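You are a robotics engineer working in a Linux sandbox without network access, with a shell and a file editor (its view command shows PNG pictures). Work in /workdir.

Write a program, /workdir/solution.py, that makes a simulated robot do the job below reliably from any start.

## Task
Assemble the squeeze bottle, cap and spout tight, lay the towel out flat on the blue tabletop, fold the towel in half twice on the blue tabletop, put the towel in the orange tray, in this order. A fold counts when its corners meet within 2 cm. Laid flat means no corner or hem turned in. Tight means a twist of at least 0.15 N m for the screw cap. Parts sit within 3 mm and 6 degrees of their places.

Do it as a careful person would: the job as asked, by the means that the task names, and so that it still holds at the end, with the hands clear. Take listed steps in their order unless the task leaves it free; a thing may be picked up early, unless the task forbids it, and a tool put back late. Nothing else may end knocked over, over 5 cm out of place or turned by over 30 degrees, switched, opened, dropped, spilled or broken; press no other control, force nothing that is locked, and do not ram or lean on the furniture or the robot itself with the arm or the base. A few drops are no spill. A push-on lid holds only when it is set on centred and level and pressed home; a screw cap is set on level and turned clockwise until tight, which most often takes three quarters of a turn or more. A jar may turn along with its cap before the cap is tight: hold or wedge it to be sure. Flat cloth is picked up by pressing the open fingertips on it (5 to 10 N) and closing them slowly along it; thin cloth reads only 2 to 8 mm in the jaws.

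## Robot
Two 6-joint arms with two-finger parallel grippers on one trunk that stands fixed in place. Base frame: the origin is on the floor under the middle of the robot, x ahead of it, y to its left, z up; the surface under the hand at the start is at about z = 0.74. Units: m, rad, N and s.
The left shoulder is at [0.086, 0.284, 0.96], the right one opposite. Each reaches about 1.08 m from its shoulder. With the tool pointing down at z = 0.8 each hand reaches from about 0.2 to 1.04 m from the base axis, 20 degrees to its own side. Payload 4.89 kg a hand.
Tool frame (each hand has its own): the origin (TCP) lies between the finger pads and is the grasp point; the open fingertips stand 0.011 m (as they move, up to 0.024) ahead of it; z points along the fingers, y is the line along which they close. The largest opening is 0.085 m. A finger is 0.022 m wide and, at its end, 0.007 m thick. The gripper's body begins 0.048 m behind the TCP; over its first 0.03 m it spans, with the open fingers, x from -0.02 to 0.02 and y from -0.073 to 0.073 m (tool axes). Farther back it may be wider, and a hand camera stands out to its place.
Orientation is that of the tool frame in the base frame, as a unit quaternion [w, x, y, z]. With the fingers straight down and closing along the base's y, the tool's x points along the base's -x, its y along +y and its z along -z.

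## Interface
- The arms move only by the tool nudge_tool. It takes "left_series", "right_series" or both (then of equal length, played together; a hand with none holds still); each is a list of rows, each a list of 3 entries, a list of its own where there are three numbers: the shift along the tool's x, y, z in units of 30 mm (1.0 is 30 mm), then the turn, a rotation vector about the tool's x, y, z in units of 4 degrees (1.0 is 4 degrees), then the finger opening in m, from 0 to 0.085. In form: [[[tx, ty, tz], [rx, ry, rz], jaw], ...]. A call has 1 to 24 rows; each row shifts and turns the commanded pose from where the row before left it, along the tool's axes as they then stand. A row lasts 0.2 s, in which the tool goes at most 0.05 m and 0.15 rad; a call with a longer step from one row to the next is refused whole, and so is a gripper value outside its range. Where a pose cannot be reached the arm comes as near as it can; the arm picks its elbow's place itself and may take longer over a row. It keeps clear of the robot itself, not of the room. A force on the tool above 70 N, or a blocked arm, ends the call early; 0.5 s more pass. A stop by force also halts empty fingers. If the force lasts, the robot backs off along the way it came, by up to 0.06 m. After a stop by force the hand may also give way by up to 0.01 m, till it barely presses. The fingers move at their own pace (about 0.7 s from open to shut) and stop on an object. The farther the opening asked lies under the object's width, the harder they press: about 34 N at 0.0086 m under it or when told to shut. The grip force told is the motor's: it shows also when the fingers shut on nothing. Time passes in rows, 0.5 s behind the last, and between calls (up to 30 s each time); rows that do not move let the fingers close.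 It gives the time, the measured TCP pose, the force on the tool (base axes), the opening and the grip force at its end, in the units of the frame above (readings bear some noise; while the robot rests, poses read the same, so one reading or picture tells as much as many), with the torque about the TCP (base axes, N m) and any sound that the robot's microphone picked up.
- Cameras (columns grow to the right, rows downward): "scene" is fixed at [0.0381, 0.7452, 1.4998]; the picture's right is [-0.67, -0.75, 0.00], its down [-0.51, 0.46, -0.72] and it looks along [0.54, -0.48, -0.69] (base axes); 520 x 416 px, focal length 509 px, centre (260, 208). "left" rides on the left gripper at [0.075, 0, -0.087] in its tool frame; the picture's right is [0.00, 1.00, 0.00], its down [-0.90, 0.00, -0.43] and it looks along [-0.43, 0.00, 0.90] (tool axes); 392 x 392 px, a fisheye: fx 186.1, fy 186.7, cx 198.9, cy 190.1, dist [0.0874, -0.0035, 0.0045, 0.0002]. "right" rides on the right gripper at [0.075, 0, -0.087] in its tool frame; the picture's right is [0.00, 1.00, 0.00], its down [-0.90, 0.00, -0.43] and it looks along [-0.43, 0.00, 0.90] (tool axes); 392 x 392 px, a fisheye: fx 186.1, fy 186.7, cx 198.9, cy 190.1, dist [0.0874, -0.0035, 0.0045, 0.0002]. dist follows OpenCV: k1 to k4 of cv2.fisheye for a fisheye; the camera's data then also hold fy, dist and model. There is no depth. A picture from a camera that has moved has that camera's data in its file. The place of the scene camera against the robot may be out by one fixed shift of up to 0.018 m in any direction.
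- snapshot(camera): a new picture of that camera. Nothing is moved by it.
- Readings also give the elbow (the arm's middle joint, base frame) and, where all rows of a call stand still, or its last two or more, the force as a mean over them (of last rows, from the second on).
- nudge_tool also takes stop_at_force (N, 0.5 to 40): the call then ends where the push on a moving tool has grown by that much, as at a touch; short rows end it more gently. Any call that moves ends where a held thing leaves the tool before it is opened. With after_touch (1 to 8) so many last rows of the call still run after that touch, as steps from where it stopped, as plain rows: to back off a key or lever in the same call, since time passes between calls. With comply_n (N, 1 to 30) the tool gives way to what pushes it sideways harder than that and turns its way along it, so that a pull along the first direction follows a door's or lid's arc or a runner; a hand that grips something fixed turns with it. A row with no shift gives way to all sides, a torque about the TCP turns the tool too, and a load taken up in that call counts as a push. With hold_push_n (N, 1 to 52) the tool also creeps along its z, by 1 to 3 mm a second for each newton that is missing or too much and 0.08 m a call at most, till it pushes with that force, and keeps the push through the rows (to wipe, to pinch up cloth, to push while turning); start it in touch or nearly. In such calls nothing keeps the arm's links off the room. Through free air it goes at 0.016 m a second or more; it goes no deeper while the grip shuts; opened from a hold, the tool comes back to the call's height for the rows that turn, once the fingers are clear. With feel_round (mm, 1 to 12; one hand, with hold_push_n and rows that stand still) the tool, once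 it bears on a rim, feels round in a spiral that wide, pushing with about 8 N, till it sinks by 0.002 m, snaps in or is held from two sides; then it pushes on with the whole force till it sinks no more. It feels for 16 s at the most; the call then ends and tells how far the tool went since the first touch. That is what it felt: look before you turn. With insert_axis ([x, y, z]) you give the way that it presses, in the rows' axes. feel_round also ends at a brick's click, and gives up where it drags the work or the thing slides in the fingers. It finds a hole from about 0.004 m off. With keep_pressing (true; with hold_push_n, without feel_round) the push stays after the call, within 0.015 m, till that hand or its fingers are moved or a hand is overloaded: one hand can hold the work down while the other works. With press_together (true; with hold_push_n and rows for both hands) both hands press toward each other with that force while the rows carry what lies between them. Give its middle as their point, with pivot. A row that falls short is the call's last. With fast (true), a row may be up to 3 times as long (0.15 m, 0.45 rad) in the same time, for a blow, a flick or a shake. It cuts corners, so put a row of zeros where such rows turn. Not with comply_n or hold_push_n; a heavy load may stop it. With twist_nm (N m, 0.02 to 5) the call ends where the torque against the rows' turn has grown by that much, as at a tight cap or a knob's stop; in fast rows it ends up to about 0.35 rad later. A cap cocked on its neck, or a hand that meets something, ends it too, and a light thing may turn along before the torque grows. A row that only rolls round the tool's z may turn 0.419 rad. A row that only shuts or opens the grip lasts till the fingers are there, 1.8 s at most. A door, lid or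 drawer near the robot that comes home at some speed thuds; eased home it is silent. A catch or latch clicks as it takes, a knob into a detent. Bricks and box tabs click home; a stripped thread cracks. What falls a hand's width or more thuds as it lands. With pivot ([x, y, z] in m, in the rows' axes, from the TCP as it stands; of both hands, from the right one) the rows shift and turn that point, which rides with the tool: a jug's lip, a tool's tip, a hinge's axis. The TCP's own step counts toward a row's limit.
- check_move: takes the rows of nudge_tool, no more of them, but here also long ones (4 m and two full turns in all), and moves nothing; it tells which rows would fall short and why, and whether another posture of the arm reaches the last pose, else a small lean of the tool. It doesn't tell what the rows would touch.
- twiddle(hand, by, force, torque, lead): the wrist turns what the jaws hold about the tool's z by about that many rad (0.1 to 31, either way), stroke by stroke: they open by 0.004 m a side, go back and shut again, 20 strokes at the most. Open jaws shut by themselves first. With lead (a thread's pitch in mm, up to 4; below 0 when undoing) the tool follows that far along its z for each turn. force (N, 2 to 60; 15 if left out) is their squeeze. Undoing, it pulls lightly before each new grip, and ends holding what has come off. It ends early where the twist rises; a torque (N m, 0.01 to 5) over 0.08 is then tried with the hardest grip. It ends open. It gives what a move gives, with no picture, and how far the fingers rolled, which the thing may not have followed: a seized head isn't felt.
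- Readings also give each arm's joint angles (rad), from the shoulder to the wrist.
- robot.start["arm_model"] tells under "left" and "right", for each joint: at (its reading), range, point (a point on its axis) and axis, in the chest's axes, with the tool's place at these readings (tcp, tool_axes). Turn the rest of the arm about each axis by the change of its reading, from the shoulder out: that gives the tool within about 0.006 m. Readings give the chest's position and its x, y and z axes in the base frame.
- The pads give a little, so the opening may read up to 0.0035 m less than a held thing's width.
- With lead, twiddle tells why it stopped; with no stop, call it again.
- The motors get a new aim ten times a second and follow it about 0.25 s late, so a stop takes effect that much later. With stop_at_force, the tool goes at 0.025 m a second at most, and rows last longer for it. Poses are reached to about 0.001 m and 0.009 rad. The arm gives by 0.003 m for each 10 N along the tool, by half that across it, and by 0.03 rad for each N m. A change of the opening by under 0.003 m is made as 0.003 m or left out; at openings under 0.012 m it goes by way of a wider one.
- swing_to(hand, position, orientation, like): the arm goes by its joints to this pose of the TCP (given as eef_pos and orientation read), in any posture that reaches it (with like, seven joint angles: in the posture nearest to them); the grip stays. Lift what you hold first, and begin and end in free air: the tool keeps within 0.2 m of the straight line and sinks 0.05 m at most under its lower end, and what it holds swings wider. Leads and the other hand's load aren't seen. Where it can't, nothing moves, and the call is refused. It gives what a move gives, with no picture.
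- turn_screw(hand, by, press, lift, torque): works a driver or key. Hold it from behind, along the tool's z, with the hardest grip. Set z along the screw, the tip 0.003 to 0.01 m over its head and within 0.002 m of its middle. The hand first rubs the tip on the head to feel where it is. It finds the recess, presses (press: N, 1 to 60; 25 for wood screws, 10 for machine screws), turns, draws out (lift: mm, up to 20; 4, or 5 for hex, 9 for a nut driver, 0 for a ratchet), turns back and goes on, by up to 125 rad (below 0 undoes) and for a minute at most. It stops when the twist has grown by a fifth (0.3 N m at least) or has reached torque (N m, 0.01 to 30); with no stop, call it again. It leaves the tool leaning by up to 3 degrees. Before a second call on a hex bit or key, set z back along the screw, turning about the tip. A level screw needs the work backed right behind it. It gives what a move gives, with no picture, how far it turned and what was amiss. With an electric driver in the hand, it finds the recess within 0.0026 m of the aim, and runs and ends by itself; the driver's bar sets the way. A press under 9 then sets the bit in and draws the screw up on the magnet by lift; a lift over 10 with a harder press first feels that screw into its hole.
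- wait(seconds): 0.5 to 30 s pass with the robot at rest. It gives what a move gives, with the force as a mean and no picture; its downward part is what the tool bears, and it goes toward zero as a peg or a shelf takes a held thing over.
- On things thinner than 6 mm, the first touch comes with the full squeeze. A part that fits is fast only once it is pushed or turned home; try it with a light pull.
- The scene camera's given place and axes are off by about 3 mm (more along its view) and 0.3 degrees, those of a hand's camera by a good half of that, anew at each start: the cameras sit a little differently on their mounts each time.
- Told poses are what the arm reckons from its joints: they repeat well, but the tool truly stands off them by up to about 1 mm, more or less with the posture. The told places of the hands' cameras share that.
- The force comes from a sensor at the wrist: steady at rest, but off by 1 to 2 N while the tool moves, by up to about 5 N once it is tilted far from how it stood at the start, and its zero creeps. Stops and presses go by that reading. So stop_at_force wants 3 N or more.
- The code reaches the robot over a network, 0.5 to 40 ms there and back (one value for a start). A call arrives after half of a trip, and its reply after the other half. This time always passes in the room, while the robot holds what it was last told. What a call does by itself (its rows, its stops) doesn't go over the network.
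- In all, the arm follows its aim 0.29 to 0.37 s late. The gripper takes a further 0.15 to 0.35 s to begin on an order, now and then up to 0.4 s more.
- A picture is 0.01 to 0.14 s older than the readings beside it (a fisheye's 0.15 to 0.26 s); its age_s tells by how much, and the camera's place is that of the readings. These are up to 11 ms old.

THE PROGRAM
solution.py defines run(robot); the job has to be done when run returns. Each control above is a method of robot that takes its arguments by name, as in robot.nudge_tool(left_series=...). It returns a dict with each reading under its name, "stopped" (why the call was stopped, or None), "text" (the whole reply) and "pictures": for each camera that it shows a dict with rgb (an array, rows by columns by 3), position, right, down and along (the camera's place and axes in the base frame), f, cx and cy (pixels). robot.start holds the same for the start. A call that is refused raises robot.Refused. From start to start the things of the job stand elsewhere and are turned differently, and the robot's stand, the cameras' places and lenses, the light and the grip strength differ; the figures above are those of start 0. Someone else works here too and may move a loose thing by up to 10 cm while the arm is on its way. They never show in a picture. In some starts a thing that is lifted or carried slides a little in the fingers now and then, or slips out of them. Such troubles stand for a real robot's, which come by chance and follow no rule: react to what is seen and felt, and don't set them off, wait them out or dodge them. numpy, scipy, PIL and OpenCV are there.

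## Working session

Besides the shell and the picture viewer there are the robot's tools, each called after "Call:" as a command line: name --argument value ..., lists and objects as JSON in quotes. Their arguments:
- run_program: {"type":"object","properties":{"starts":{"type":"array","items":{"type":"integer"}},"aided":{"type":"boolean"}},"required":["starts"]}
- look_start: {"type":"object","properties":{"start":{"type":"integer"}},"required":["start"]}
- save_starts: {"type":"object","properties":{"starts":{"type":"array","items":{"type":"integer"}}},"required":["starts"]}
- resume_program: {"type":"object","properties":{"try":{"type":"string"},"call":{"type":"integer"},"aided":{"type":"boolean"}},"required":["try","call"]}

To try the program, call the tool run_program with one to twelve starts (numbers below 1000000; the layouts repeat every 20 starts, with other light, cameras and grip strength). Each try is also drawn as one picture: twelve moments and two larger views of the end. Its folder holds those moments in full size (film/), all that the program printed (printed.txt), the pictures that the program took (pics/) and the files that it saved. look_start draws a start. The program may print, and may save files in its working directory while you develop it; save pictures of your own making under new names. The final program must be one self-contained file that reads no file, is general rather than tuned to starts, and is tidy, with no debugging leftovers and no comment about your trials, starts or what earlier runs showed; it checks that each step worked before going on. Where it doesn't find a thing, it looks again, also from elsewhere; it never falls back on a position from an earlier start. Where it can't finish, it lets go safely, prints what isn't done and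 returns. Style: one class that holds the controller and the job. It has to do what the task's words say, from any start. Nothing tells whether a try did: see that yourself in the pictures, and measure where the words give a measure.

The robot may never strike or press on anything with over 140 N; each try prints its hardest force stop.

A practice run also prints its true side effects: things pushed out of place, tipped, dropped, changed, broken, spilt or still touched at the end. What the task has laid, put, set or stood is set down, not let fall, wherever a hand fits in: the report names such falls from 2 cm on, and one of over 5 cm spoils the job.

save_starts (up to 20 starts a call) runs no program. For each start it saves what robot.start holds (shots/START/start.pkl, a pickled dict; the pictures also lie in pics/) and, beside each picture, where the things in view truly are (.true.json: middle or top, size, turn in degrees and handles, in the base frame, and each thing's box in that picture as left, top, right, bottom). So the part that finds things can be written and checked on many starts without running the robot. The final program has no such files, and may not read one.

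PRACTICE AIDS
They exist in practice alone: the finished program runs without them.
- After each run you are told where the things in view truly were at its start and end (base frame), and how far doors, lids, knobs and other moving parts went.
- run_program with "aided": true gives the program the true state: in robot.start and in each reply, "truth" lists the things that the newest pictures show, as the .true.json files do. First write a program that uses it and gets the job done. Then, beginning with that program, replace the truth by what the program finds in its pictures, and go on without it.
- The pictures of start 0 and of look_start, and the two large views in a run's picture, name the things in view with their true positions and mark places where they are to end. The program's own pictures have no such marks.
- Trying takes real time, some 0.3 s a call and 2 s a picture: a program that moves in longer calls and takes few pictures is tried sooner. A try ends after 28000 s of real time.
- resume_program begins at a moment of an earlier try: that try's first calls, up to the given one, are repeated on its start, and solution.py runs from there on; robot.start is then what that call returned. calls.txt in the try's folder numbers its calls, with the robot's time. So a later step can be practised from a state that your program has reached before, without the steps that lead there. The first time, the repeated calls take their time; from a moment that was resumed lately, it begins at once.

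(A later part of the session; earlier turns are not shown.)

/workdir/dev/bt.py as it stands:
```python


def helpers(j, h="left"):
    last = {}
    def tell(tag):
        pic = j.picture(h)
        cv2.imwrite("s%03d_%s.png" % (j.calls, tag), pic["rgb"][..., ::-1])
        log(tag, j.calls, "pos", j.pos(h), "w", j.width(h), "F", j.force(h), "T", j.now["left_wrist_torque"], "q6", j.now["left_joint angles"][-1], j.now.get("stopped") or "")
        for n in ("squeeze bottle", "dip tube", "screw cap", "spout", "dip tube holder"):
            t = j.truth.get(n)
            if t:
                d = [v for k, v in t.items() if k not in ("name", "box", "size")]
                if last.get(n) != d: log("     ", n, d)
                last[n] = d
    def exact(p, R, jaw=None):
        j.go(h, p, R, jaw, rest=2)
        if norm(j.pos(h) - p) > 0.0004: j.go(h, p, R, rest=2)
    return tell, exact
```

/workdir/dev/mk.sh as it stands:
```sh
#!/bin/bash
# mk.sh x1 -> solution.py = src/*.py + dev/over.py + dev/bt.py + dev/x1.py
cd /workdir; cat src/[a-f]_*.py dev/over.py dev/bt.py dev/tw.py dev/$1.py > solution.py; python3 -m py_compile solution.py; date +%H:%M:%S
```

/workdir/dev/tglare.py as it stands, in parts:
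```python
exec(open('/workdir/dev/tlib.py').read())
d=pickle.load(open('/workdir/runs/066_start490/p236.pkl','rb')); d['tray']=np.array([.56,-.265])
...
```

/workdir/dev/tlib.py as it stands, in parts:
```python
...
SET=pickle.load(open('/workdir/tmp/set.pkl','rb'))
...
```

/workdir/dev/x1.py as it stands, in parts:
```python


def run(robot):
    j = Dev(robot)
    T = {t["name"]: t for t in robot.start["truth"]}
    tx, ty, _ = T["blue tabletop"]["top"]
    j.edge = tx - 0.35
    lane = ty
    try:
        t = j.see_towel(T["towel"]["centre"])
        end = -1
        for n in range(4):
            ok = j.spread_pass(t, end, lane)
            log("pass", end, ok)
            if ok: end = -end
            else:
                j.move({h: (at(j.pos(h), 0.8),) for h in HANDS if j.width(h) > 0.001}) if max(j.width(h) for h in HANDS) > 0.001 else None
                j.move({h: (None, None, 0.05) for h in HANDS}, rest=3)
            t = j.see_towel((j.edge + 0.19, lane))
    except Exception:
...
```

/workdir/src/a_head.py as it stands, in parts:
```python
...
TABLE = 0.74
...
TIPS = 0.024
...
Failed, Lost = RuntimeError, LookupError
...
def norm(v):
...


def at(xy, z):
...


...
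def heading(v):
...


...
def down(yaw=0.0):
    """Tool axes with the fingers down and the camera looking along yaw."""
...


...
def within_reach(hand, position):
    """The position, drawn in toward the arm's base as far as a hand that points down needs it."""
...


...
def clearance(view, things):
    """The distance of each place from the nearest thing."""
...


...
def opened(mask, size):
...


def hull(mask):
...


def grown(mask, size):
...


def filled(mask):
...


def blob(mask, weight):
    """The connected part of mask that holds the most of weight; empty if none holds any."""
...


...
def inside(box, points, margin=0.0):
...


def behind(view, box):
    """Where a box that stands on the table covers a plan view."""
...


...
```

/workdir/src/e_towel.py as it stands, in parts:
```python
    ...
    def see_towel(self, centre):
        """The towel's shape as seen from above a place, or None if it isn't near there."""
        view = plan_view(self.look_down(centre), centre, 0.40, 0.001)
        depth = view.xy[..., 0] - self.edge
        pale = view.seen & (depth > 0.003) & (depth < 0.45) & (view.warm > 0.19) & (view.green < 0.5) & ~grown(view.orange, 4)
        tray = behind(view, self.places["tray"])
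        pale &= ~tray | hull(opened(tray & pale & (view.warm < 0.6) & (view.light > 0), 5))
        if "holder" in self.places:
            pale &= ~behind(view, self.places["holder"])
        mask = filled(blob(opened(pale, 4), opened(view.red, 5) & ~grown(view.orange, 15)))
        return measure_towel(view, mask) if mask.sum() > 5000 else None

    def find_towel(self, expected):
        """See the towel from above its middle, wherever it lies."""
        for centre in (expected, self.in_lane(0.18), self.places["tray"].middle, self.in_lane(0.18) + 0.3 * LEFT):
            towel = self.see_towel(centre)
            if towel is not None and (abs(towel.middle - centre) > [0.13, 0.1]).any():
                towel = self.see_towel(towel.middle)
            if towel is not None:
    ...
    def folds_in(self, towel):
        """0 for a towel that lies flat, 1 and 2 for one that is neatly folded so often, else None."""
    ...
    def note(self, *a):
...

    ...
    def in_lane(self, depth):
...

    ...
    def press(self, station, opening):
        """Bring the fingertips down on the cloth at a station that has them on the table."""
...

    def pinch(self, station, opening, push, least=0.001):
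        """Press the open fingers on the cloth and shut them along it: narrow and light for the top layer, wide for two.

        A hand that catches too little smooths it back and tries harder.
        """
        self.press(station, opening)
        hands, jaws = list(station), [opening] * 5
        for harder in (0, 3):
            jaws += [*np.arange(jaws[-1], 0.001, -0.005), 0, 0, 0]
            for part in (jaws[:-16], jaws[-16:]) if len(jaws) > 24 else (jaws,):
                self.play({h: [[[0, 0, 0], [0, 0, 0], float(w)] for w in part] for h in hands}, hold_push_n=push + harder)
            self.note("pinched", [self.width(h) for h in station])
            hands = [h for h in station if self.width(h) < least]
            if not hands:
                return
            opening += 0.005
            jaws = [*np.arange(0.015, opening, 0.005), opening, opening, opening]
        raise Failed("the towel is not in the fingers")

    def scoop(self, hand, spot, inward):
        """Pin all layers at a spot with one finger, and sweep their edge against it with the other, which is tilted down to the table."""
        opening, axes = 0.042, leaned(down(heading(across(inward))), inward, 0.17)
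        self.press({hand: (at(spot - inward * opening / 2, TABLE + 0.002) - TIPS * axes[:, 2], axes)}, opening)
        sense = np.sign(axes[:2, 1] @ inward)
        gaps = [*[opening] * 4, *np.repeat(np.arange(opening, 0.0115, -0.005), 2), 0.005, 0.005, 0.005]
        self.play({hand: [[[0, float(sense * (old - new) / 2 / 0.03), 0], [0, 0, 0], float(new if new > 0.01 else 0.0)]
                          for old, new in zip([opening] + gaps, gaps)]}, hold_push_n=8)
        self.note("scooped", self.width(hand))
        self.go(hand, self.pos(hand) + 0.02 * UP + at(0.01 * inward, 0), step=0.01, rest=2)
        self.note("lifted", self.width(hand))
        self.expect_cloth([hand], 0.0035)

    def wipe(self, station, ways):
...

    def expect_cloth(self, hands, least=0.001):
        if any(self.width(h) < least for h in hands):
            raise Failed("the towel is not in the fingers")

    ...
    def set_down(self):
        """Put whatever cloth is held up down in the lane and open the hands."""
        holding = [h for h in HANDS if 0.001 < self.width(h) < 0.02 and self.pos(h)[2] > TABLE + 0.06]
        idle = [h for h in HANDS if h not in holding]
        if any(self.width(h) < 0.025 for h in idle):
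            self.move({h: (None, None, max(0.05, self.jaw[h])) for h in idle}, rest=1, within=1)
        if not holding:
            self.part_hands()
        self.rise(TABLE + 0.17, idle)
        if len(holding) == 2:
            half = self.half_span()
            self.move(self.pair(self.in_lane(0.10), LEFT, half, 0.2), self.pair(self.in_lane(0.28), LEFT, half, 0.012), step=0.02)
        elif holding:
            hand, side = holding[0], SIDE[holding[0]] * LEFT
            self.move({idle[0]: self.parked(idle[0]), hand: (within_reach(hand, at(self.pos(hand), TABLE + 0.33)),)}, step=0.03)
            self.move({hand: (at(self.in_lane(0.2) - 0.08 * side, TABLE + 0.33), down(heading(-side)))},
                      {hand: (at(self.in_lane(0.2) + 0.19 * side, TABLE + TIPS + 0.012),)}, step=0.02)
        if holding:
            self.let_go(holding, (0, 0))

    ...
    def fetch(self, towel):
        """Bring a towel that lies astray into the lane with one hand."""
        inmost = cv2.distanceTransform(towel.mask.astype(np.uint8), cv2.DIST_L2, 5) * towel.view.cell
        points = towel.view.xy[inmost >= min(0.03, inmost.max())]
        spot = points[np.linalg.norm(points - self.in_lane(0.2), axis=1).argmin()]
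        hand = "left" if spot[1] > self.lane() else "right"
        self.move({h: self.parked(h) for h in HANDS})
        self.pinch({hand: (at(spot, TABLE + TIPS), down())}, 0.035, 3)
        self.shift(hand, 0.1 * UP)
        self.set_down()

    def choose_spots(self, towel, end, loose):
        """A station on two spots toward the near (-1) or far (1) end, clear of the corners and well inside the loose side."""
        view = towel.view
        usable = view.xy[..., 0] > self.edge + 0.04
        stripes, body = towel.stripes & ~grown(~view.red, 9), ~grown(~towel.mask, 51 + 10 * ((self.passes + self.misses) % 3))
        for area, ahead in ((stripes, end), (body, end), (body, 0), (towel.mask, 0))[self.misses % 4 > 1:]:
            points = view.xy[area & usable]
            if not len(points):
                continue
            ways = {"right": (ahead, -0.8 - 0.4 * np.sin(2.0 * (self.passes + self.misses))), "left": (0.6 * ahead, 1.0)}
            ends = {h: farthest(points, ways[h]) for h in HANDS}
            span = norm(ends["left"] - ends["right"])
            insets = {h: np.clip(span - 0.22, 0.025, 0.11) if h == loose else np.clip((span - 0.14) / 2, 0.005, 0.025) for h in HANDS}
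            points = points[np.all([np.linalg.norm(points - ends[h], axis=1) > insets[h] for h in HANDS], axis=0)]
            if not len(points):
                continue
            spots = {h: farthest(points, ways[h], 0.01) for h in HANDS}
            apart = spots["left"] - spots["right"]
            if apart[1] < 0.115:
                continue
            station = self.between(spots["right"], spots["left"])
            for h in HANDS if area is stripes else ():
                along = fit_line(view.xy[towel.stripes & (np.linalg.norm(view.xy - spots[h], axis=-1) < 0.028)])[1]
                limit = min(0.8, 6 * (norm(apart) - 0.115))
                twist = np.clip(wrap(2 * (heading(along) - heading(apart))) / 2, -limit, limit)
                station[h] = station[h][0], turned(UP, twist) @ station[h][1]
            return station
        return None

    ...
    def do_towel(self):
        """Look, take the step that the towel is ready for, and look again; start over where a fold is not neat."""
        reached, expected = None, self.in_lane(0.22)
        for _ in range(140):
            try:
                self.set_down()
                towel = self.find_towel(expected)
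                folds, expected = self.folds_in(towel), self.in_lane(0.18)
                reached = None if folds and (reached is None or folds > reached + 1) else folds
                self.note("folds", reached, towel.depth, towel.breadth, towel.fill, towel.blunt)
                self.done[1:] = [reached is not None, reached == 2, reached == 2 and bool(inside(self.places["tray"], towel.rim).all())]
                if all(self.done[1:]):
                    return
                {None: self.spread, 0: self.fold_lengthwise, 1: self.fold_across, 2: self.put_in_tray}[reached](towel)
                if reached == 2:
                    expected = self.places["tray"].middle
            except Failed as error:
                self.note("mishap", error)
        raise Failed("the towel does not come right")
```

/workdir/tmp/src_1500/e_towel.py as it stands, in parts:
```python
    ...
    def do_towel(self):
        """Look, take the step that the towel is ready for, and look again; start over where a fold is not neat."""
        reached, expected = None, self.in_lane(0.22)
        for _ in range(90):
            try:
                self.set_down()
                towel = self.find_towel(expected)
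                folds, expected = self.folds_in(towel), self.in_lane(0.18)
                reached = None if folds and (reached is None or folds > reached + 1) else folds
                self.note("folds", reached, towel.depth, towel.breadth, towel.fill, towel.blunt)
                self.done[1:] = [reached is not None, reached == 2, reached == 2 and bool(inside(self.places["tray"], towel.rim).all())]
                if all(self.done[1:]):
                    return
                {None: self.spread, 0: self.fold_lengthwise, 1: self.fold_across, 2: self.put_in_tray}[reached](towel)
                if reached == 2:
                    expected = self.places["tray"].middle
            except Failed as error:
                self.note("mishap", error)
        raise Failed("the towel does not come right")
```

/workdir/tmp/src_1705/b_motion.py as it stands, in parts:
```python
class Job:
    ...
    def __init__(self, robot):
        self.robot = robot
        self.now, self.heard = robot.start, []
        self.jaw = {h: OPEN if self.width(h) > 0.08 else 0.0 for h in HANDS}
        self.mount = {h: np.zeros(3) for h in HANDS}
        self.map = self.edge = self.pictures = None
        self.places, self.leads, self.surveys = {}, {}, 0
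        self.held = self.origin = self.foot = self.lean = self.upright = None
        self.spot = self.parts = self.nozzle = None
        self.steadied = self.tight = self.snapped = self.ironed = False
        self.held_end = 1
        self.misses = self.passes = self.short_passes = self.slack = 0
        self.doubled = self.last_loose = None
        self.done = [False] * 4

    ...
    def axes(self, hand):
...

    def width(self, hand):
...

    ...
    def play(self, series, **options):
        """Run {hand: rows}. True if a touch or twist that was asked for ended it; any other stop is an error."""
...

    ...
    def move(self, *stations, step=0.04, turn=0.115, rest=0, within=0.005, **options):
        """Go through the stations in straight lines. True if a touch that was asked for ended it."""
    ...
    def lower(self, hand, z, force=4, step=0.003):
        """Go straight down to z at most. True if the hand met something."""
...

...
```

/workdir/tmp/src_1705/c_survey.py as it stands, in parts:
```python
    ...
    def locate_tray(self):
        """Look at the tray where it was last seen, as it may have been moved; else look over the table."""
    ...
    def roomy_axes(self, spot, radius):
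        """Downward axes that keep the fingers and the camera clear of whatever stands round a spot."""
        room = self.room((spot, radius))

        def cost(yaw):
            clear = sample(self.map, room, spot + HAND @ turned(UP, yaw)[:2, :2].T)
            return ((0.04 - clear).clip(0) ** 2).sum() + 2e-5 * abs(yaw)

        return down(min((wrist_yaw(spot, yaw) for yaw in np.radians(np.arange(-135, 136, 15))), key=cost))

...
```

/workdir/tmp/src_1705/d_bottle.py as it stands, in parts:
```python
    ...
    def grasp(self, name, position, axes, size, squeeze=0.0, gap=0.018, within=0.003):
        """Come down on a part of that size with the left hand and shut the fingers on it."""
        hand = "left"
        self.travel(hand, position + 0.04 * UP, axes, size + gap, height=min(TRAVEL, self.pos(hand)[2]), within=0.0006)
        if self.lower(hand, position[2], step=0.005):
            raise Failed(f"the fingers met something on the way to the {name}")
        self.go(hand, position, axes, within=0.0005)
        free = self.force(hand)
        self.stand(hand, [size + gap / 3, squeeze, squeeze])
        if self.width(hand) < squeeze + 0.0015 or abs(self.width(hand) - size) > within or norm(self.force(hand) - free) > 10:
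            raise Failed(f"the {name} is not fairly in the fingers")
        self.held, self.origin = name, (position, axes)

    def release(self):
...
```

```bash
cd /workdir && cp -r src tmp/src_2045 && python3 - <<'EOF'
import re
p='src/e_towel.py'; s=open(p).read()
def rep(a,b):
    global s
    assert s.count(a)==1,(s.count(a),a)
    s=s.replace(a,b)
rep('''        tray = behind(view, self.places["tray"])
        pale &= ~tray | hull(opened(tray & pale & (view.warm < 0.6) & (view.light > 0), 5))
        if "holder" in self.places:
            pale &= ~behind(view, self.places["holder"])
        mask = filled(blob(opened(pale, 4), opened(view.red, 5) & ~grown(view.orange, 15)))
''','''        if "holder" in self.places:
            pale &= ~behind(view, self.places["holder"])
        tray = behind(view, self.places["tray"])
        if (blob(opened(view.orange, 7), tray) & (clearance(view, tray) > 0.025)).any():
            self.locate_tray()
            tray = behind(view, self.places["tray"])
        stripes = opened(view.red, 5) & ~grown(view.orange, 15)
        mask = blob(opened(pale, 4), stripes)
        mask &= ~tray | hull(opened(tray & mask & (view.warm < 0.6) & (view.light > 0), 5))
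        mask = filled(blob(opened(mask, 4), stripes))
''')
rep('''        A hand that catches too little smooths it back and tries harder.
        """
        self.press(station, opening)
        hands, jaws = list(station), [opening] * 5
        for harder in (0, 3):
            jaws += [*np.arange(jaws[-1], 0.001, -0.005), 0, 0, 0]
            for part in (jaws[:-16], jaws[-16:]) if len(jaws) > 24 else (jaws,):
                self.play({h: [[[0, 0, 0], [0, 0, 0], float(w)] for w in part] for h in hands}, hold_push_n=push + harder)
            self.note("pinched", [self.width(h) for h in station])
            hands = [h for h in station if self.width(h) < least]
''','''        The push is eased once a ridge has risen. A hand that catches too little smooths it back and tries harder.
        """
        self.press(station, opening)
        hands, jaws = list(station), [opening] * 5
        for harder in (0, 3):
            ridge = opening - 0.01
            for part, force in (([*jaws, opening - 0.005, ridge], push), ([ridge] * 3 + [*np.arange(ridge, 0.004, -0.005), 0, 0], 3)):
                self.play({h: [[[0, 0, 0], [0, 0, 0], float(w)] for w in part] for h in hands}, hold_push_n=force + harder)
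            self.note("pinched", [self.width(h) for h in station])
            if any(self.width(h) > 0.015 for h in station):
                raise Failed("the fingers have caught more than the towel")
            hands = [h for h in station if self.width(h) < least]
''')
rep('''        self.expect_cloth([hand], 0.0035)
''','''        if not 0.003 <= self.width(hand) < 0.0075:
            raise Failed("the layers are not evenly in the fingers")
''')
rep('''    def expect_cloth(self, hands, least=0.001):
        if any(self.width(h) < least for h in hands):''','''    def expect_cloth(self, hands):
        if any(self.width(h) < 0.001 for h in hands):''')
rep('''        if any(self.width(h) < 0.025 for h in idle):''','''        if any(min(self.width(h), self.jaw[h]) < 0.025 for h in idle):''')
rep('''            self.move({hand: (at(self.in_lane(0.2) - 0.08 * side, TABLE + 0.33), down(heading(-side)))},
                      {hand: (at(self.in_lane(0.2) + 0.19 * side, TABLE + TIPS + 0.012),)}, step=0.02)''',
'''            self.move({hand: (within_reach(hand, at(self.in_lane(0.2) - 0.14 * side, TABLE + 0.33)), down(heading(-side)))},
                      {hand: (at(self.in_lane(0.2) + 0.13 * side, TABLE + TIPS + 0.012),)}, step=0.02)''')
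rep('''        spot = points[np.linalg.norm(points - self.in_lane(0.2), axis=1).argmin()]
''','''        on_rim = inside(self.places["tray"], points, 0.035) & ~inside(self.places["tray"], points, -0.04)
        spot = points[(np.linalg.norm(points - self.in_lane(0.2), axis=1) + on_rim).argmin()]
''')
rep('''        usable = view.xy[..., 0] > self.edge + 0.04
''','''        usable = (view.xy[..., 0] > self.edge + 0.04) & ~inside(self.places["tray"], view.xy, 0.035)
''')
rep('for _ in range(140):','for _ in range(90):')
open(p,'w').write(s)

p='src/c_survey.py'; s=open(p).read()
rep('''        """Downward axes that keep the fingers and the camera clear of whatever stands round a spot."""''',
'''        """Downward axes that keep the fingers and the camera clear of whatever stands round a spot, unlike any that met something."""''')
rep('''            return ((0.04 - clear).clip(0) ** 2).sum() + 2e-5 * abs(yaw)''',
'''            return ((0.04 - clear).clip(0) ** 2).sum() + 2e-5 * abs(yaw) + sum(np.cos(yaw - bump) ** 8 for bump in self.bumps)''')
open(p,'w').write(s)

p='src/d_bottle.py'; s=open(p).read()
rep('''        if self.lower(hand, position[2], step=0.005):
''','''        self.bumps.append(heading(axes[:2, 0]))
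        if self.lower(hand, position[2], step=0.005):
''')
rep('''        self.held, self.origin = name, (position, axes)
''','''        self.held, self.origin, self.bumps = name, (position, axes), []
''')
open(p,'w').write(s)

p='src/b_motion.py'; s=open(p).read()
rep('''        self.now, self.heard = robot.start, []
''','''        self.now, self.heard, self.bumps = robot.start, [], []
''')
open(p,'w').write(s)
EOF
cat dev/tlib.py; cat dev/tset.py | head -60; cat dev/tw.py
```

```text
import glob, pickle, sys
exec(''.join(open(f).read() for f in sorted(glob.glob('/workdir/src/[a-f]_*.py'))))
class J(Job):
    def __init__(s,d):
        s.d=d; s.ironed=True; s.edge=d['edge']; s.places={'tray':SimpleNamespace(middle=d['tray'],axis=np.array([1.,0]),length=.3,width=.225,height=.035)}
    def look_down(s,c): return s.d['pic']
SET=pickle.load(open('/workdir/tmp/set.pkl','rb'))
def seen(d):
    p=d['pic']['position']; j=J(d); t=j.see_towel(p[:2]); return j,t
def sheet(ims,cols,path='/workdir/tmp/v.png'):
    while len(ims)%cols: ims.append(ims[0]*0)
    cv2.imwrite(path,np.vstack([np.hstack(ims[i:i+cols]) for i in range(0,len(ims),cols)]))
# collects every look at a flat, strip or folded towel into tmp/set.pkl
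import glob, pickle, sys, os, numpy as np
out=[]
for f in sorted(glob.glob('runs/0[3-9]*_start*/m???.png')):
    p=os.path.dirname(f)+'/p'+os.path.basename(f)[1:4]+'.pkl'
    if not os.path.exists(p): continue
    d=pickle.load(open(p,'rb')); tr=d['truth'].get('towel')
    if not tr or 'tray' not in d['truth'] or not d.get('edge'): continue
    own=np.array(tr['own_corners']); g=[np.linalg.norm(own[i]-own[k]) for i in range(4) for k in range(i)]
    near=sorted(x for x in g if x<.12); lo=tr['lies_open']
    kind='flat' if lo>.93 else 'strip' if len(near)==2 and .45<lo<.58 and max(g)>.4 else 'fold' if len(near)==6 and .24<lo<.33 and tr['top_z']<.785 else None
    if kind:
        t=d['truth']['tray']
        out.append(dict(name=p[5:-4].replace('_start','_').replace('/p',':'),kind=kind,pic=d['pic'],edge=d['edge'],own=own,top=tr['top_z'],open=lo,gap=max(near) if near else 0,tray=np.array(t.get('centre',t.get('top'))[:2])))
pickle.dump(out,open('tmp/set.pkl','wb'))
for k in ('flat','strip','fold'): print(k,sum(o['kind']==k for o in out))


class Tw(Dev):
    def setup(self):
        T = {t["name"]: t for t in self.robot.start["truth"]}
        self.truth.update(T)
        if "blue tabletop" not in T or "tray" not in T:
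            self.call("snapshot", camera="scene")
            T = self.truth
        tx, ty, _ = T["blue tabletop"]["top"]
        self.edge = tx - 0.36
        self.places["tray"] = SimpleNamespace(middle=np.array([tx - .11, ty - .365]), axis=np.array([1., 0]), length=.3, width=.225, height=.035)
        if "dip tube holder" in T:
            t = T["dip tube holder"]; y = np.radians(t["yaw"])
            self.places["holder"] = SimpleNamespace(middle=np.array(t["centre"][:2]), axis=np.array([np.cos(y), np.sin(y)]), length=.084, width=.052, height=.05)

    def note(self, *a):
        log("  ", self.calls, *a)

    def see_towel(self, *a, **k):
        t = super().see_towel(*a, **k)
        if t:
            tr = self.truth.get("towel")
            c = t.corners
            text = ""
            if tr:
                own = np.array(tr["own_corners"])
                gaps = [round(norm(own[i] - own[k]) * 1000) for i in range(4) for k in range(i) if norm(own[i] - own[k]) < .1]
                text = "%s %s %s" % (tr.get("lies_open"), tr.get("top_z"), gaps)
                log("see", self.calls, "t", round(self.now["time"]), text, ((own - own.mean(0)) * 1000).round().astype(int).tolist() if len(gaps) == 6 else own[:, 2])
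            self.draw(t.view, "m%03d" % self.calls, c.values(), None, text, (195, 110))
        return t

    def shot(self, tag=""):
        pic = self.call("snapshot", camera="scene")["pictures"]["scene"]
        cv2.imwrite("s%03d%s.png" % (self.calls, tag), pic["rgb"][..., ::-1])


def guarded(j, f):
    try:
        f()
    except Exception:
        log('EXC', traceback.format_exc().split(chr(10))[-2], [f.name + ':%d' % f.lineno for f in traceback.extract_tb(sys.exc_info()[2])])
    j.cap = 1e9
    j.call("snapshot", camera="scene")


def peek(j, hand, spot, toward, tag, dist=0.07):
    R = leaned(down(heading(toward)), toward, np.radians(35))
    p = at(spot, TABLE + 0.06) - at(toward, 0) * dist
    j.move({hand: (at(p, TABLE + 0.15), R, OPEN)}, {hand: (p,)}, rest=1)
    pic = j.picture(hand)
    cv2.imwrite("k%03d%s.png" % (j.calls, tag), pic["rgb"][..., ::-1])
    log(" peek", tag, j.calls, j.now["time"], j.truth["towel"]["own_corners"], j.truth["towel"]["top_z"])
```

```bash
cd /workdir && python3 dev/tset.py && cat > dev/tsee.py <<'EOF'
import sys, collections
src=sys.argv[1]
exec(open('/workdir/dev/tlib.py').read().replace('/workdir/src/',src+'/'))
from multiprocessing import Pool
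class K(J):
    moved=False
    def locate_tray(s): s.moved=True
def f(i):
    d=SET[i]; j=K(d); t=j.see_towel(d['pic']['position'][:2])
    return d['name'],d['kind'],round(d['gap']*1000),None if t is None else j.folds_in(t),j.moved
with Pool(6) as p: R=p.map(f,range(len(SET)))
pickle.dump(R,open(sys.argv[2],'wb'))
print(collections.Counter((r[1],r[2]<=20,r[3]) for r in R)); print([r for r in R if r[4]])
EOF
time python3 dev/tsee.py /workdir/tmp/src_2045 tmp/a.pkl; python3 dev/tsee.py /workdir/src tmp/b.pkl; python3 -c "
import pickle
a=pickle.load(open('/workdir/tmp/a.pkl','rb'));b=pickle.load(open('/workdir/tmp/b.pkl','rb'))
print([(x,y[3]) for x,y in zip(a,b) if x[3]!=y[3]])"
```

```text
flat 262
strip 157
fold 194
Counter({('flat', True, 0): 205, ('strip', True, 1): 146, ('fold', True, 2): 106, ('fold', False, None): 62, ('flat', True, None): 57, ('fold', True, None): 18, ('fold', False, 2): 8, ('strip', False, 1): 5, ('strip', False, None): 4, ('strip', True, None): 2})
[]
Counter({('flat', True, 0): 205, ('strip', True, 1): 146, ('fold', True, 2): 109, ('fold', False, None): 62, ('flat', True, None): 57, ('fold', True, None): 15, ('fold', False, 2): 8, ('strip', False, 1): 5, ('strip', False, None): 4, ('strip', True, None): 2})
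[]
[(('044_0:094', 'fold', 8, None, False), 2), (('049_102:213', 'fold', 10, None, False), 2), (('060_346:382', 'fold', 6, None, False), 2)]
real	0m38.191s
user	1m4.555s
sys	0m10.179s
```

```bash
cd /workdir && sh dev/mk.sh u2 && python3 -c "
import pickle
b=pickle.load(open('/workdir/tmp/b.pkl','rb'))
print([x[:3] for x in b if x[2]>20 and x[3] is not None]); print([x[:3] for x in b if x[2]<=20 and x[3] is None and x[1]!='flat'])"
```

```text
20:42:27
[('030_0:083', 'fold', 21), ('030_1:111', 'fold', 23), ('032_2:015', 'fold', 48), ('037_13:143', 'strip', 21), ('037_13:159', 'fold', 28), ('040_8:150', 'fold', 21), ('044_6:109', 'strip', 26), ('055_306:331', 'strip', 23), ('055_313:381', 'strip', 32), ('055_313:396', 'fold', 25), ('055_313:415', 'fold', 22), ('066_480:226', 'strip', 23), ('066_481:324', 'fold', 23)]
[('037_6:081', 'fold', 18), ('037_6:096', 'fold', 12), ('040_2:092', 'fold', 15), ('040_8:133', 'strip', 13), ('041_12:100', 'fold', 17), ('041_13:104', 'fold', 17), ('049_101:217', 'fold', 19), ('049_104:250', 'fold', 19), ('050_210:108', 'fold', 17), ('055_300:300', 'fold', 10), ('055_306:346', 'fold', 9), ('055_318:294', 'fold', 12), ('060_353:249', 'fold', 17), ('060_357:365', 'fold', 14), ('060_359:293', 'fold', 18), ('065_462:108', 'strip', 5), ('066_494:338', 'fold', 19)]
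```

Call:
run_program --starts '[500,501,502,508,511,512,513,520,521,522,528,531]' --aided true

```text
start 500: the program ran to its end; ended at 434 s after 151 calls; force stops 0; side effects: none; picture: runs/081_start500/film.png
truly, at the start (base frame, m): squeeze bottle middle [0.739, 0.541, 0.804], turned -37.0 degrees; dip tube middle [0.734, 0.434, 0.806], turned -59.0 degrees; screw cap middle [0.468, 0.44, 0.752], turned -122.0 degrees; spout middle [0.759, 0.386, 0.806], turned -59.0 degrees; towel middle [0.65, 0.091, 0.76], its own corners [[0.599, 0.023, 0.741], [0.655, -0.021, 0.743], [0.639, 0.209, 0.741], [0.575, 0.232, 0.741]], 28% lying open; blue tabletop top [0.72, 0.05, 0.74], turned 90.0 degrees; tray top [0.61, -0.315, 0.744], turned -90.0 degrees; dip tube holder middle [0.746, 0.414, 0.765], turned -59.0 degrees; lens tissues carton middle [0.84, 0.64, 0.757], turned -93.0 degrees
truly, at the end (base frame, m): squeeze bottle middle [0.739, 0.541, 0.804], turned -37.0 degrees; dip tube middle [0.734, 0.434, 0.806], turned -59.0 degrees; screw cap middle [0.468, 0.44, 0.752], turned -122.0 degrees; spout middle [0.759, 0.386, 0.806], turned -59.0 degrees; towel middle [0.606, -0.309, 0.748], its own corners [[0.52, -0.206, 0.745], [0.503, -0.237, 0.749], [0.503, -0.238, 0.747], [0.501, -0.239, 0.746]], 28% lying open; blue tabletop top [0.72, 0.05, 0.74], turned 90.0 degrees; tray top [0.61, -0.315, 0.744], turned -90.0 degrees; orange tray middle [0.61, -0.315, 0.757], turned -90.0 degrees; stoppers carton middle [0.87, -0.4, 0.767], turned -84.0 degrees; washed medium beaker middle [0.978, -0.3, 0.787], turned -77.0 degrees; ph strips carton middle [0.84, -0.55, 0.755], turned -87.0 degrees; washed large beaker middle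 [0.99, -0.41, 0.796], turned -66.0 degrees; washed medium beaker middle [0.99, -0.21, 0.787], turned -88.0 degrees; washed small beaker middle [0.978, -0.12, 0.776], turned -99.0 degrees

start 501: the program ran to its end; ended at 416 s after 135 calls; force stops 0; side effects: none; picture: runs/081_start501/film.png
truly, at the start (base frame, m): squeeze bottle middle [0.709, 0.279, 0.804], turned -47.0 degrees; dip tube middle [0.813, 0.19, 0.806], turned -91.0 degrees; screw cap middle [0.541, 0.322, 0.752], turned -48.0 degrees; spout middle [0.808, 0.135, 0.806], turned -91.0 degrees; towel middle [0.66, -0.019, 0.758], its own corners [[0.591, -0.079, 0.741], [0.664, -0.137, 0.741], [0.642, 0.078, 0.741], [0.619, 0.098, 0.741]], 26% lying open; blue tabletop top [0.77, -0.05, 0.74], turned 90.0 degrees; tray top [0.66, -0.415, 0.744], turned -90.0 degrees; orange tray middle [0.66, -0.415, 0.757], turned -90.0 degrees; dip tube holder middle [0.813, 0.166, 0.765], turned -91.0 degrees; lens tissues carton middle [0.89, 0.54, 0.757], turned -93.0 degrees; squeeze bottle leaflet middle [0.984, 0.247, 0.873], turned -93.0 degrees
truly, at the end (base frame, m): squeeze bottle middle [0.709, 0.279, 0.804], turned -47.0 degrees; dip tube middle [0.813, 0.189, 0.806], turned -91.0 degrees; screw cap middle [0.541, 0.322, 0.752], turned -48.0 degrees; spout middle [0.811, 0.135, 0.806], turned -78.0 degrees; towel middle [0.656, -0.419, 0.748], its own corners [[0.554, -0.498, 0.745], [0.555, -0.494, 0.747], [0.554, -0.495, 0.748], [0.558, -0.495, 0.751]], 26% lying open; blue tabletop top [0.77, -0.05, 0.74], turned 90.0 degrees; tray top [0.66, -0.415, 0.744], turned -90.0 degrees; orange tray middle [0.66, -0.415, 0.757], turned -90.0 degrees; stoppers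 carton middle [0.92, -0.5, 0.767], turned -84.0 degrees; washed medium beaker middle [1.028, -0.4, 0.787], turned -77.0 degrees; ph strips carton middle [0.89, -0.65, 0.755], turned -87.0 degrees; washed large beaker middle [1.04, -0.51, 0.796], turned -66.0 degrees; washed medium beaker middle [1.04, -0.31, 0.787], turned -88.0 degrees; washed small beaker middle [1.028, -0.22, 0.776], turned -99.0 degrees; bottle labels carton middle [1.03, -0.66, 0.785], turned -90.0 degrees

start 502: the program ran to its end; ended at 332 s after 121 calls; force stops 0; side effects: none; picture: runs/081_start502/film.png
truly, at the start (base frame, m): squeeze bottle middle [0.644, 0.335, 0.804], turned -56.0 degrees; dip tube middle [0.761, 0.293, 0.806], turned -125.0 degrees; screw cap middle [0.47, 0.34, 0.752], turned -121.0 degrees; spout middle [0.727, 0.251, 0.806], turned -125.0 degrees; towel middle [0.616, 0.037, 0.759], its own corners [[0.534, 0.012, 0.741], [0.553, -0.058, 0.752], [0.684, 0.139, 0.741], [0.577, 0.173, 0.741]], 29% lying open; blue tabletop top [0.72, 0.0, 0.74], turned 90.0 degrees; tray top [0.61, -0.365, 0.744], turned -90.0 degrees; dip tube holder middle [0.747, 0.273, 0.765], turned -125.0 degrees
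truly, at the end (base frame, m): squeeze bottle middle [0.644, 0.335, 0.804], turned -56.0 degrees; dip tube middle [0.761, 0.293, 0.806], turned -125.0 degrees; screw cap middle [0.47, 0.34, 0.752], turned -121.0 degrees; spout middle [0.727, 0.251, 0.806], turned -125.0 degrees; towel middle [0.602, -0.367, 0.747], its own corners [[0.497, -0.444, 0.745], [0.498, -0.441, 0.747], [0.498, -0.437, 0.748], [0.496, -0.435, 0.749]], 27% lying open; blue tabletop top [0.72, 0.0, 0.74], turned 90.0 degrees; tray top [0.61, -0.365, 0.744], turned -90.0 degrees; orange tray middle [0.61, -0.365, 0.757], turned -90.0 degrees; stoppers carton middle [0.87, -0.45, 0.767], turned -84.0 degrees; washed medium beaker middle [0.978, -0.35, 0.787], turned -77.0 degrees; ph strips carton middle [0.84, -0.6, 0.755], turned -87.0 degrees; washed large beaker middle [0.99, -0.46, 0.796], turned -66.0 degrees; washed medium beaker middle [0.99, -0.26, 0.787], turned -88.0 degrees; washed small beaker middle [0.978, -0.17, 0.776], turned -99.0 degrees; bottle labels carton middle [0.98, -0.61, 0.785], turned -90.0 degrees

start 508: the program ran to its end; ended at 318 s after 118 calls; force stops 0; side effects: none; picture: runs/081_start508/film.png
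truly, at the start (base frame, m): squeeze bottle middle [0.769, 0.507, 0.804], turned -169.0 degrees; dip tube middle [0.853, 0.354, 0.806], turned -82.0 degrees; screw cap middle [0.878, 0.471, 0.752], turned 98.0 degrees; spout middle [0.856, 0.299, 0.806], turned -82.0 degrees; towel middle [0.715, 0.13, 0.758], its own corners [[0.654, 0.076, 0.741], [0.708, 0.01, 0.742], [0.744, 0.239, 0.741], [0.645, 0.209, 0.741]], 27% lying open; blue tabletop top [0.77, 0.05, 0.74], turned 90.0 degrees; tray top [0.66, -0.315, 0.744], turned -90.0 degrees; dip tube holder middle [0.856, 0.33, 0.765], turned -82.0 degrees; orange tray middle [0.66, -0.315, 0.757], turned -90.0 degrees
truly, at the end (base frame, m): squeeze bottle middle [0.769, 0.507, 0.804], turned -169.0 degrees; dip tube middle [0.853, 0.354, 0.806], turned -82.0 degrees; screw cap middle [0.878, 0.471, 0.752], turned 98.0 degrees; spout middle [0.856, 0.299, 0.806], turned -82.0 degrees; towel middle [0.647, -0.312, 0.748], its own corners [[0.545, -0.231, 0.75], [0.544, -0.244, 0.751], [0.544, -0.233, 0.746], [0.544, -0.236, 0.745]], 26% lying open; blue tabletop top [0.77, 0.05, 0.74], turned 90.0 degrees; tray top [0.66, -0.315, 0.744], turned -90.0 degrees; orange tray middle [0.66, -0.315, 0.757], turned -90.0 degrees; stoppers carton middle [0.92, -0.4, 0.767], turned -84.0 degrees; washed medium beaker middle [1.028, -0.3, 0.787], turned -77.0 degrees; ph strips carton middle [0.89, -0.55, 0.755], turned -87.0 degrees; washed large beaker middle [1.04, -0.41, 0.796], turned -66.0 degrees; washed medium beaker middle [1.04, -0.21, 0.787], turned -88.0 degrees; washed small beaker middle [1.028, -0.12, 0.776], turned -99.0 degrees

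start 511: the program ran to its end; ended at 333 s after 118 calls; force stops 0; side effects: none; picture: runs/081_start511/film.png
truly, at the start (base frame, m): squeeze bottle middle [0.563, 0.45, 0.804], turned 16.0 degrees; dip tube middle [0.825, 0.409, 0.806], turned -76.0 degrees; screw cap middle [0.699, 0.416, 0.752], turned -53.0 degrees; spout middle [0.835, 0.355, 0.806], turned -76.0 degrees; towel middle [0.66, 0.14, 0.759], its own corners [[0.598, 0.081, 0.741], [0.662, 0.02, 0.753], [0.663, 0.249, 0.741], [0.582, 0.251, 0.741]], 23% lying open; blue tabletop top [0.77, 0.1, 0.74], turned 90.0 degrees; tray top [0.66, -0.265, 0.744], turned -90.0 degrees; orange tray middle [0.66, -0.265, 0.757], turned -90.0 degrees
truly, at the end (base frame, m): squeeze bottle middle [0.563, 0.45, 0.804], turned 16.0 degrees; dip tube middle [0.825, 0.409, 0.806], turned -76.0 degrees; screw cap middle [0.699, 0.416, 0.752], turned -53.0 degrees; spout middle [0.835, 0.355, 0.806], turned -76.0 degrees; towel middle [0.659, -0.258, 0.748], its own corners [[0.574, -0.158, 0.746], [0.555, -0.182, 0.75], [0.552, -0.185, 0.746], [0.554, -0.191, 0.745]], 28% lying open; blue tabletop top [0.77, 0.1, 0.74], turned 90.0 degrees; tray top [0.66, -0.265, 0.744], turned -90.0 degrees; orange tray middle [0.66, -0.265, 0.757], turned -90.0 degrees; stoppers carton middle [0.92, -0.35, 0.767], turned -84.0 degrees; washed medium beaker middle [1.028, -0.25, 0.787], turned -77.0 degrees; ph strips carton middle [0.89, -0.5, 0.755], turned -87.0 degrees; washed large beaker middle [1.04, -0.36, 0.796], turned -66.0 degrees; washed medium beaker middle [1.04, -0.16, 0.787], turned -88.0 degrees; washed small beaker middle [1.028, -0.07, 0.776], turned -99.0 degrees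; bottle labels carton middle [1.03, -0.51, 0.785], turned -90.0 degrees

start 512: the program ran to its end; ended at 431 s after 155 calls; force stops 0; side effects: none; picture: runs/081_start512/film.png
truly, at the start (base frame, m): squeeze bottle middle [0.69, 0.318, 0.804], turned -126.0 degrees; dip tube middle [0.871, 0.258, 0.806], turned -72.0 degrees; screw cap middle [0.824, 0.367, 0.752], turned -108.0 degrees; spout middle [0.884, 0.205, 0.806], turned -72.0 degrees; towel middle [0.685, 0.089, 0.757], its own corners [[0.644, 0.021, 0.741], [0.694, -0.031, 0.743], [0.704, 0.226, 0.741], [0.571, 0.205, 0.741]], 30% lying open; blue tabletop top [0.82, 0.0, 0.74], turned 90.0 degrees; tray top [0.71, -0.365, 0.744], turned -90.0 degrees
truly, at the end (base frame, m): squeeze bottle middle [0.69, 0.318, 0.804], turned -126.0 degrees; dip tube middle [0.871, 0.258, 0.806], turned -72.0 degrees; screw cap middle [0.824, 0.367, 0.752], turned -108.0 degrees; spout middle [0.884, 0.205, 0.806], turned -72.0 degrees; towel middle [0.649, -0.06, 0.75], its own corners [[0.616, -0.126, 0.741], [0.814, -0.052, 0.749], [0.777, 0.091, 0.741], [0.476, 0.086, 0.741]], 55% lying open; blue tabletop top [0.82, 0.0, 0.74], turned 90.0 degrees; tray top [0.71, -0.365, 0.744], turned -90.0 degrees; dip tube holder middle [0.879, 0.235, 0.765], turned -72.0 degrees; squeeze bottle leaflet middle [1.06, 0.18, 0.873], turned -90.0 degrees; orange tray middle [0.71, -0.365, 0.757], turned -90.0 degrees

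start 513: the program ran to its end; ended at 466 s after 162 calls; force stops 0; side effects: none; picture: runs/081_start513/film.png
truly, at the start (base frame, m): squeeze bottle middle [0.606, 0.296, 0.804], turned 128.0 degrees; dip tube middle [0.806, 0.298, 0.806], turned -103.0 degrees; screw cap middle [0.717, 0.259, 0.752], turned 17.0 degrees; spout middle [0.79, 0.246, 0.806], turned -103.0 degrees; towel middle [0.679, 0.034, 0.758], its own corners [[0.578, 0.003, 0.741], [0.64, -0.066, 0.741], [0.734, 0.152, 0.741], [0.671, 0.176, 0.741]], 26% lying open; blue tabletop top [0.77, -0.05, 0.74], turned 90.0 degrees; tray top [0.66, -0.415, 0.744], turned -90.0 degrees; dip tube holder middle [0.8, 0.275, 0.765], turned -103.0 degrees; orange tray middle [0.66, -0.415, 0.757], turned -90.0 degrees
truly, at the end (base frame, m): squeeze bottle middle [0.606, 0.296, 0.804], turned 128.0 degrees; dip tube middle [0.806, 0.298, 0.806], turned -103.0 degrees; screw cap middle [0.717, 0.259, 0.752], turned 17.0 degrees; spout middle [0.79, 0.246, 0.806], turned -103.0 degrees; towel middle [0.652, -0.419, 0.747], its own corners [[0.552, -0.497, 0.745], [0.551, -0.494, 0.746], [0.548, -0.497, 0.748], [0.547, -0.495, 0.749]], 25% lying open; blue tabletop top [0.77, -0.05, 0.74], turned 90.0 degrees; tray top [0.66, -0.415, 0.744], turned -90.0 degrees; orange tray middle [0.66, -0.415, 0.757], turned -90.0 degrees; stoppers carton middle [0.92, -0.5, 0.767], turned -84.0 degrees; washed medium beaker middle [1.028, -0.4, 0.787], turned -77.0 degrees; ph strips carton middle [0.89, -0.65, 0.755], turned -87.0 degrees; washed large beaker middle [1.04, -0.51, 0.796], turned -66.0 degrees; washed medium beaker middle [1.04, -0.31, 0.787], turned -88.0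 degrees; washed small beaker middle [1.028, -0.22, 0.776], turned -99.0 degrees

start 520: the program ran to its end; ended at 287 s after 106 calls; force stops 0; side effects: none; picture: runs/081_start520/film.png
truly, at the start (base frame, m): squeeze bottle middle [0.739, 0.541, 0.804], turned -37.0 degrees; dip tube middle [0.734, 0.434, 0.806], turned -59.0 degrees; screw cap middle [0.469, 0.439, 0.752], turned -122.0 degrees; spout middle [0.759, 0.385, 0.806], turned -59.0 degrees; towel middle [0.65, 0.091, 0.76], its own corners [[0.599, 0.023, 0.741], [0.655, -0.021, 0.743], [0.639, 0.209, 0.741], [0.576, 0.231, 0.741]], 28% lying open; blue tabletop top [0.72, 0.05, 0.74], turned 90.0 degrees; tray top [0.61, -0.315, 0.744], turned -90.0 degrees; dip tube holder middle [0.747, 0.413, 0.765], turned -59.0 degrees; orange tray middle [0.61, -0.315, 0.757], turned -90.0 degrees
truly, at the end (base frame, m): squeeze bottle middle [0.739, 0.541, 0.804], turned -37.0 degrees; dip tube middle [0.734, 0.434, 0.806], turned -59.0 degrees; screw cap middle [0.469, 0.439, 0.752], turned -122.0 degrees; spout middle [0.759, 0.385, 0.806], turned -59.0 degrees; towel middle [0.497, 0.051, 0.744], its own corners [[0.395, 0.127, 0.745], [0.392, 0.121, 0.745], [0.39, 0.121, 0.742], [0.395, 0.122, 0.741]], 26% lying open; blue tabletop top [0.72, 0.05, 0.74], turned 90.0 degrees; tray top [0.61, -0.315, 0.744], turned -90.0 degrees; orange tray middle [0.61, -0.315, 0.757], turned -90.0 degrees; squeeze bottle leaflet middle [0.947, 0.279, 0.873], turned -86.0 degrees

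start 521: the program ran to its end; ended at 310 s after 117 calls; force stops 0; side effects: none; picture: runs/081_start521/film.png
truly, at the start (base frame, m): squeeze bottle middle [0.709, 0.279, 0.804], turned -47.0 degrees; dip tube middle [0.813, 0.19, 0.806], turned -91.0 degrees; screw cap middle [0.541, 0.322, 0.752], turned -48.0 degrees; spout middle [0.808, 0.135, 0.806], turned -91.0 degrees; towel middle [0.66, -0.019, 0.758], its own corners [[0.591, -0.079, 0.741], [0.664, -0.137, 0.741], [0.642, 0.078, 0.741], [0.619, 0.098, 0.741]], 26% lying open; blue tabletop top [0.77, -0.05, 0.74], turned 90.0 degrees; tray top [0.66, -0.415, 0.744], turned -90.0 degrees; orange tray middle [0.66, -0.415, 0.757], turned -90.0 degrees
truly, at the end (base frame, m): squeeze bottle middle [0.709, 0.279, 0.804], turned -47.0 degrees; dip tube middle [0.813, 0.189, 0.806], turned -91.0 degrees; screw cap middle [0.541, 0.322, 0.752], turned -48.0 degrees; spout middle [0.809, 0.135, 0.806], turned -87.0 degrees; towel middle [0.611, -0.062, 0.741], its own corners [[0.707, -0.278, 0.751], [0.455, -0.274, 0.741], [0.463, 0.159, 0.745], [0.715, 0.148, 0.755]], 91% lying open; blue tabletop top [0.77, -0.05, 0.74], turned 90.0 degrees; tray top [0.66, -0.415, 0.744], turned -90.0 degrees; dip tube holder middle [0.813, 0.166, 0.765], turned -91.0 degrees; orange tray middle [0.66, -0.415, 0.757], turned -90.0 degrees

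start 522: the program ran to its end; ended at 309 s after 119 calls; force stops 0; side effects: none; picture: runs/081_start522/film.png
truly, at the start (base frame, m): squeeze bottle middle [0.644, 0.335, 0.804], turned -56.0 degrees; dip tube middle [0.761, 0.293, 0.806], turned -125.0 degrees; screw cap middle [0.47, 0.34, 0.752], turned -121.0 degrees; spout middle [0.727, 0.251, 0.806], turned -125.0 degrees; towel middle [0.616, 0.037, 0.759], its own corners [[0.534, 0.012, 0.741], [0.553, -0.058, 0.752], [0.684, 0.139, 0.741], [0.577, 0.173, 0.741]], 29% lying open; blue tabletop top [0.72, 0.0, 0.74], turned 90.0 degrees; tray top [0.61, -0.365, 0.744], turned -90.0 degrees; dip tube holder middle [0.747, 0.273, 0.765], turned -125.0 degrees; orange tray middle [0.61, -0.365, 0.757], turned -90.0 degrees
truly, at the end (base frame, m): squeeze bottle middle [0.644, 0.335, 0.804], turned -56.0 degrees; dip tube middle [0.761, 0.293, 0.806], turned -125.0 degrees; screw cap middle [0.47, 0.34, 0.752], turned -121.0 degrees; spout middle [0.727, 0.251, 0.806], turned -125.0 degrees; towel middle [0.503, -0.022, 0.744], its own corners [[0.405, -0.099, 0.741], [0.403, -0.093, 0.742], [0.402, -0.103, 0.743], [0.404, -0.102, 0.745]], 26% lying open; blue tabletop top [0.72, 0.0, 0.74], turned 90.0 degrees; tray top [0.61, -0.365, 0.744], turned -90.0 degrees; dip tube holder middle [0.747, 0.273, 0.765], turned -125.0 degrees; squeeze bottle leaflet middle [0.941, 0.162, 0.873], turned -89.0 degrees; orange tray middle [0.61, -0.365, 0.757], turned -90.0 degrees

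start 528: the program ran to its end; ended at 335 s after 118 calls; force stops 0; side effects: none; picture: runs/081_start528/film.png
truly, at the start (base frame, m): squeeze bottle middle [0.769, 0.507, 0.804], turned -169.0 degrees; dip tube middle [0.853, 0.354, 0.806], turned -82.0 degrees; screw cap middle [0.878, 0.471, 0.752], turned 98.0 degrees; spout middle [0.856, 0.299, 0.806], turned -82.0 degrees; towel middle [0.715, 0.13, 0.758], its own corners [[0.654, 0.076, 0.741], [0.708, 0.01, 0.742], [0.744, 0.239, 0.741], [0.645, 0.209, 0.741]], 27% lying open; blue tabletop top [0.77, 0.05, 0.74], turned 90.0 degrees; tray top [0.66, -0.315, 0.744], turned -90.0 degrees; orange tray middle [0.66, -0.315, 0.757], turned -90.0 degrees
truly, at the end (base frame, m): squeeze bottle middle [0.769, 0.507, 0.804], turned -169.0 degrees; dip tube middle [0.853, 0.354, 0.806], turned -82.0 degrees; screw cap middle [0.878, 0.471, 0.752], turned 98.0 degrees; spout middle [0.856, 0.299, 0.806], turned -82.0 degrees; towel middle [0.653, -0.314, 0.748], its own corners [[0.546, -0.24, 0.75], [0.549, -0.242, 0.748], [0.55, -0.236, 0.747], [0.551, -0.237, 0.745]], 26% lying open; blue tabletop top [0.77, 0.05, 0.74], turned 90.0 degrees; tray top [0.66, -0.315, 0.744], turned -90.0 degrees; orange tray middle [0.66, -0.315, 0.757], turned -90.0 degrees; stoppers carton middle [0.92, -0.4, 0.767], turned -84.0 degrees; washed medium beaker middle [1.028, -0.3, 0.787], turned -77.0 degrees; ph strips carton middle [0.89, -0.55, 0.755], turned -87.0 degrees; washed large beaker middle [1.04, -0.41, 0.796], turned -66.0 degrees; washed medium beaker middle [1.04, -0.21, 0.787], turned -88.0 degrees; washed small beaker middle [1.028, -0.12, 0.776], turned -99.0 degrees

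start 531: the program ran to its end; ended at 279 s after 107 calls; force stops 0; side effects: none; picture: runs/081_start531/film.png
truly, at the start (base frame, m): squeeze bottle middle [0.563, 0.45, 0.804], turned 16.0 degrees; dip tube middle [0.825, 0.409, 0.806], turned -76.0 degrees; screw cap middle [0.699, 0.416, 0.752], turned -53.0 degrees; spout middle [0.835, 0.355, 0.806], turned -76.0 degrees; towel middle [0.66, 0.14, 0.759], its own corners [[0.598, 0.081, 0.741], [0.662, 0.02, 0.753], [0.663, 0.249, 0.741], [0.582, 0.251, 0.741]], 23% lying open; blue tabletop top [0.77, 0.1, 0.74], turned 90.0 degrees; tray top [0.66, -0.265, 0.744], turned -90.0 degrees
truly, at the end (base frame, m): squeeze bottle middle [0.563, 0.45, 0.804], turned 16.0 degrees; dip tube middle [0.825, 0.409, 0.806], turned -76.0 degrees; screw cap middle [0.699, 0.416, 0.752], turned -53.0 degrees; spout middle [0.835, 0.355, 0.806], turned -76.0 degrees; towel middle [0.557, 0.1, 0.744], its own corners [[0.484, 0.197, 0.741], [0.443, 0.155, 0.747], [0.444, 0.167, 0.741], [0.456, 0.175, 0.741]], 28% lying open; blue tabletop top [0.77, 0.1, 0.74], turned 90.0 degrees; tray top [0.66, -0.265, 0.744], turned -90.0 degrees; dip tube holder middle [0.831, 0.385, 0.765], turned -76.0 degrees; orange tray middle [0.66, -0.265, 0.757], turned -90.0 degrees
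```

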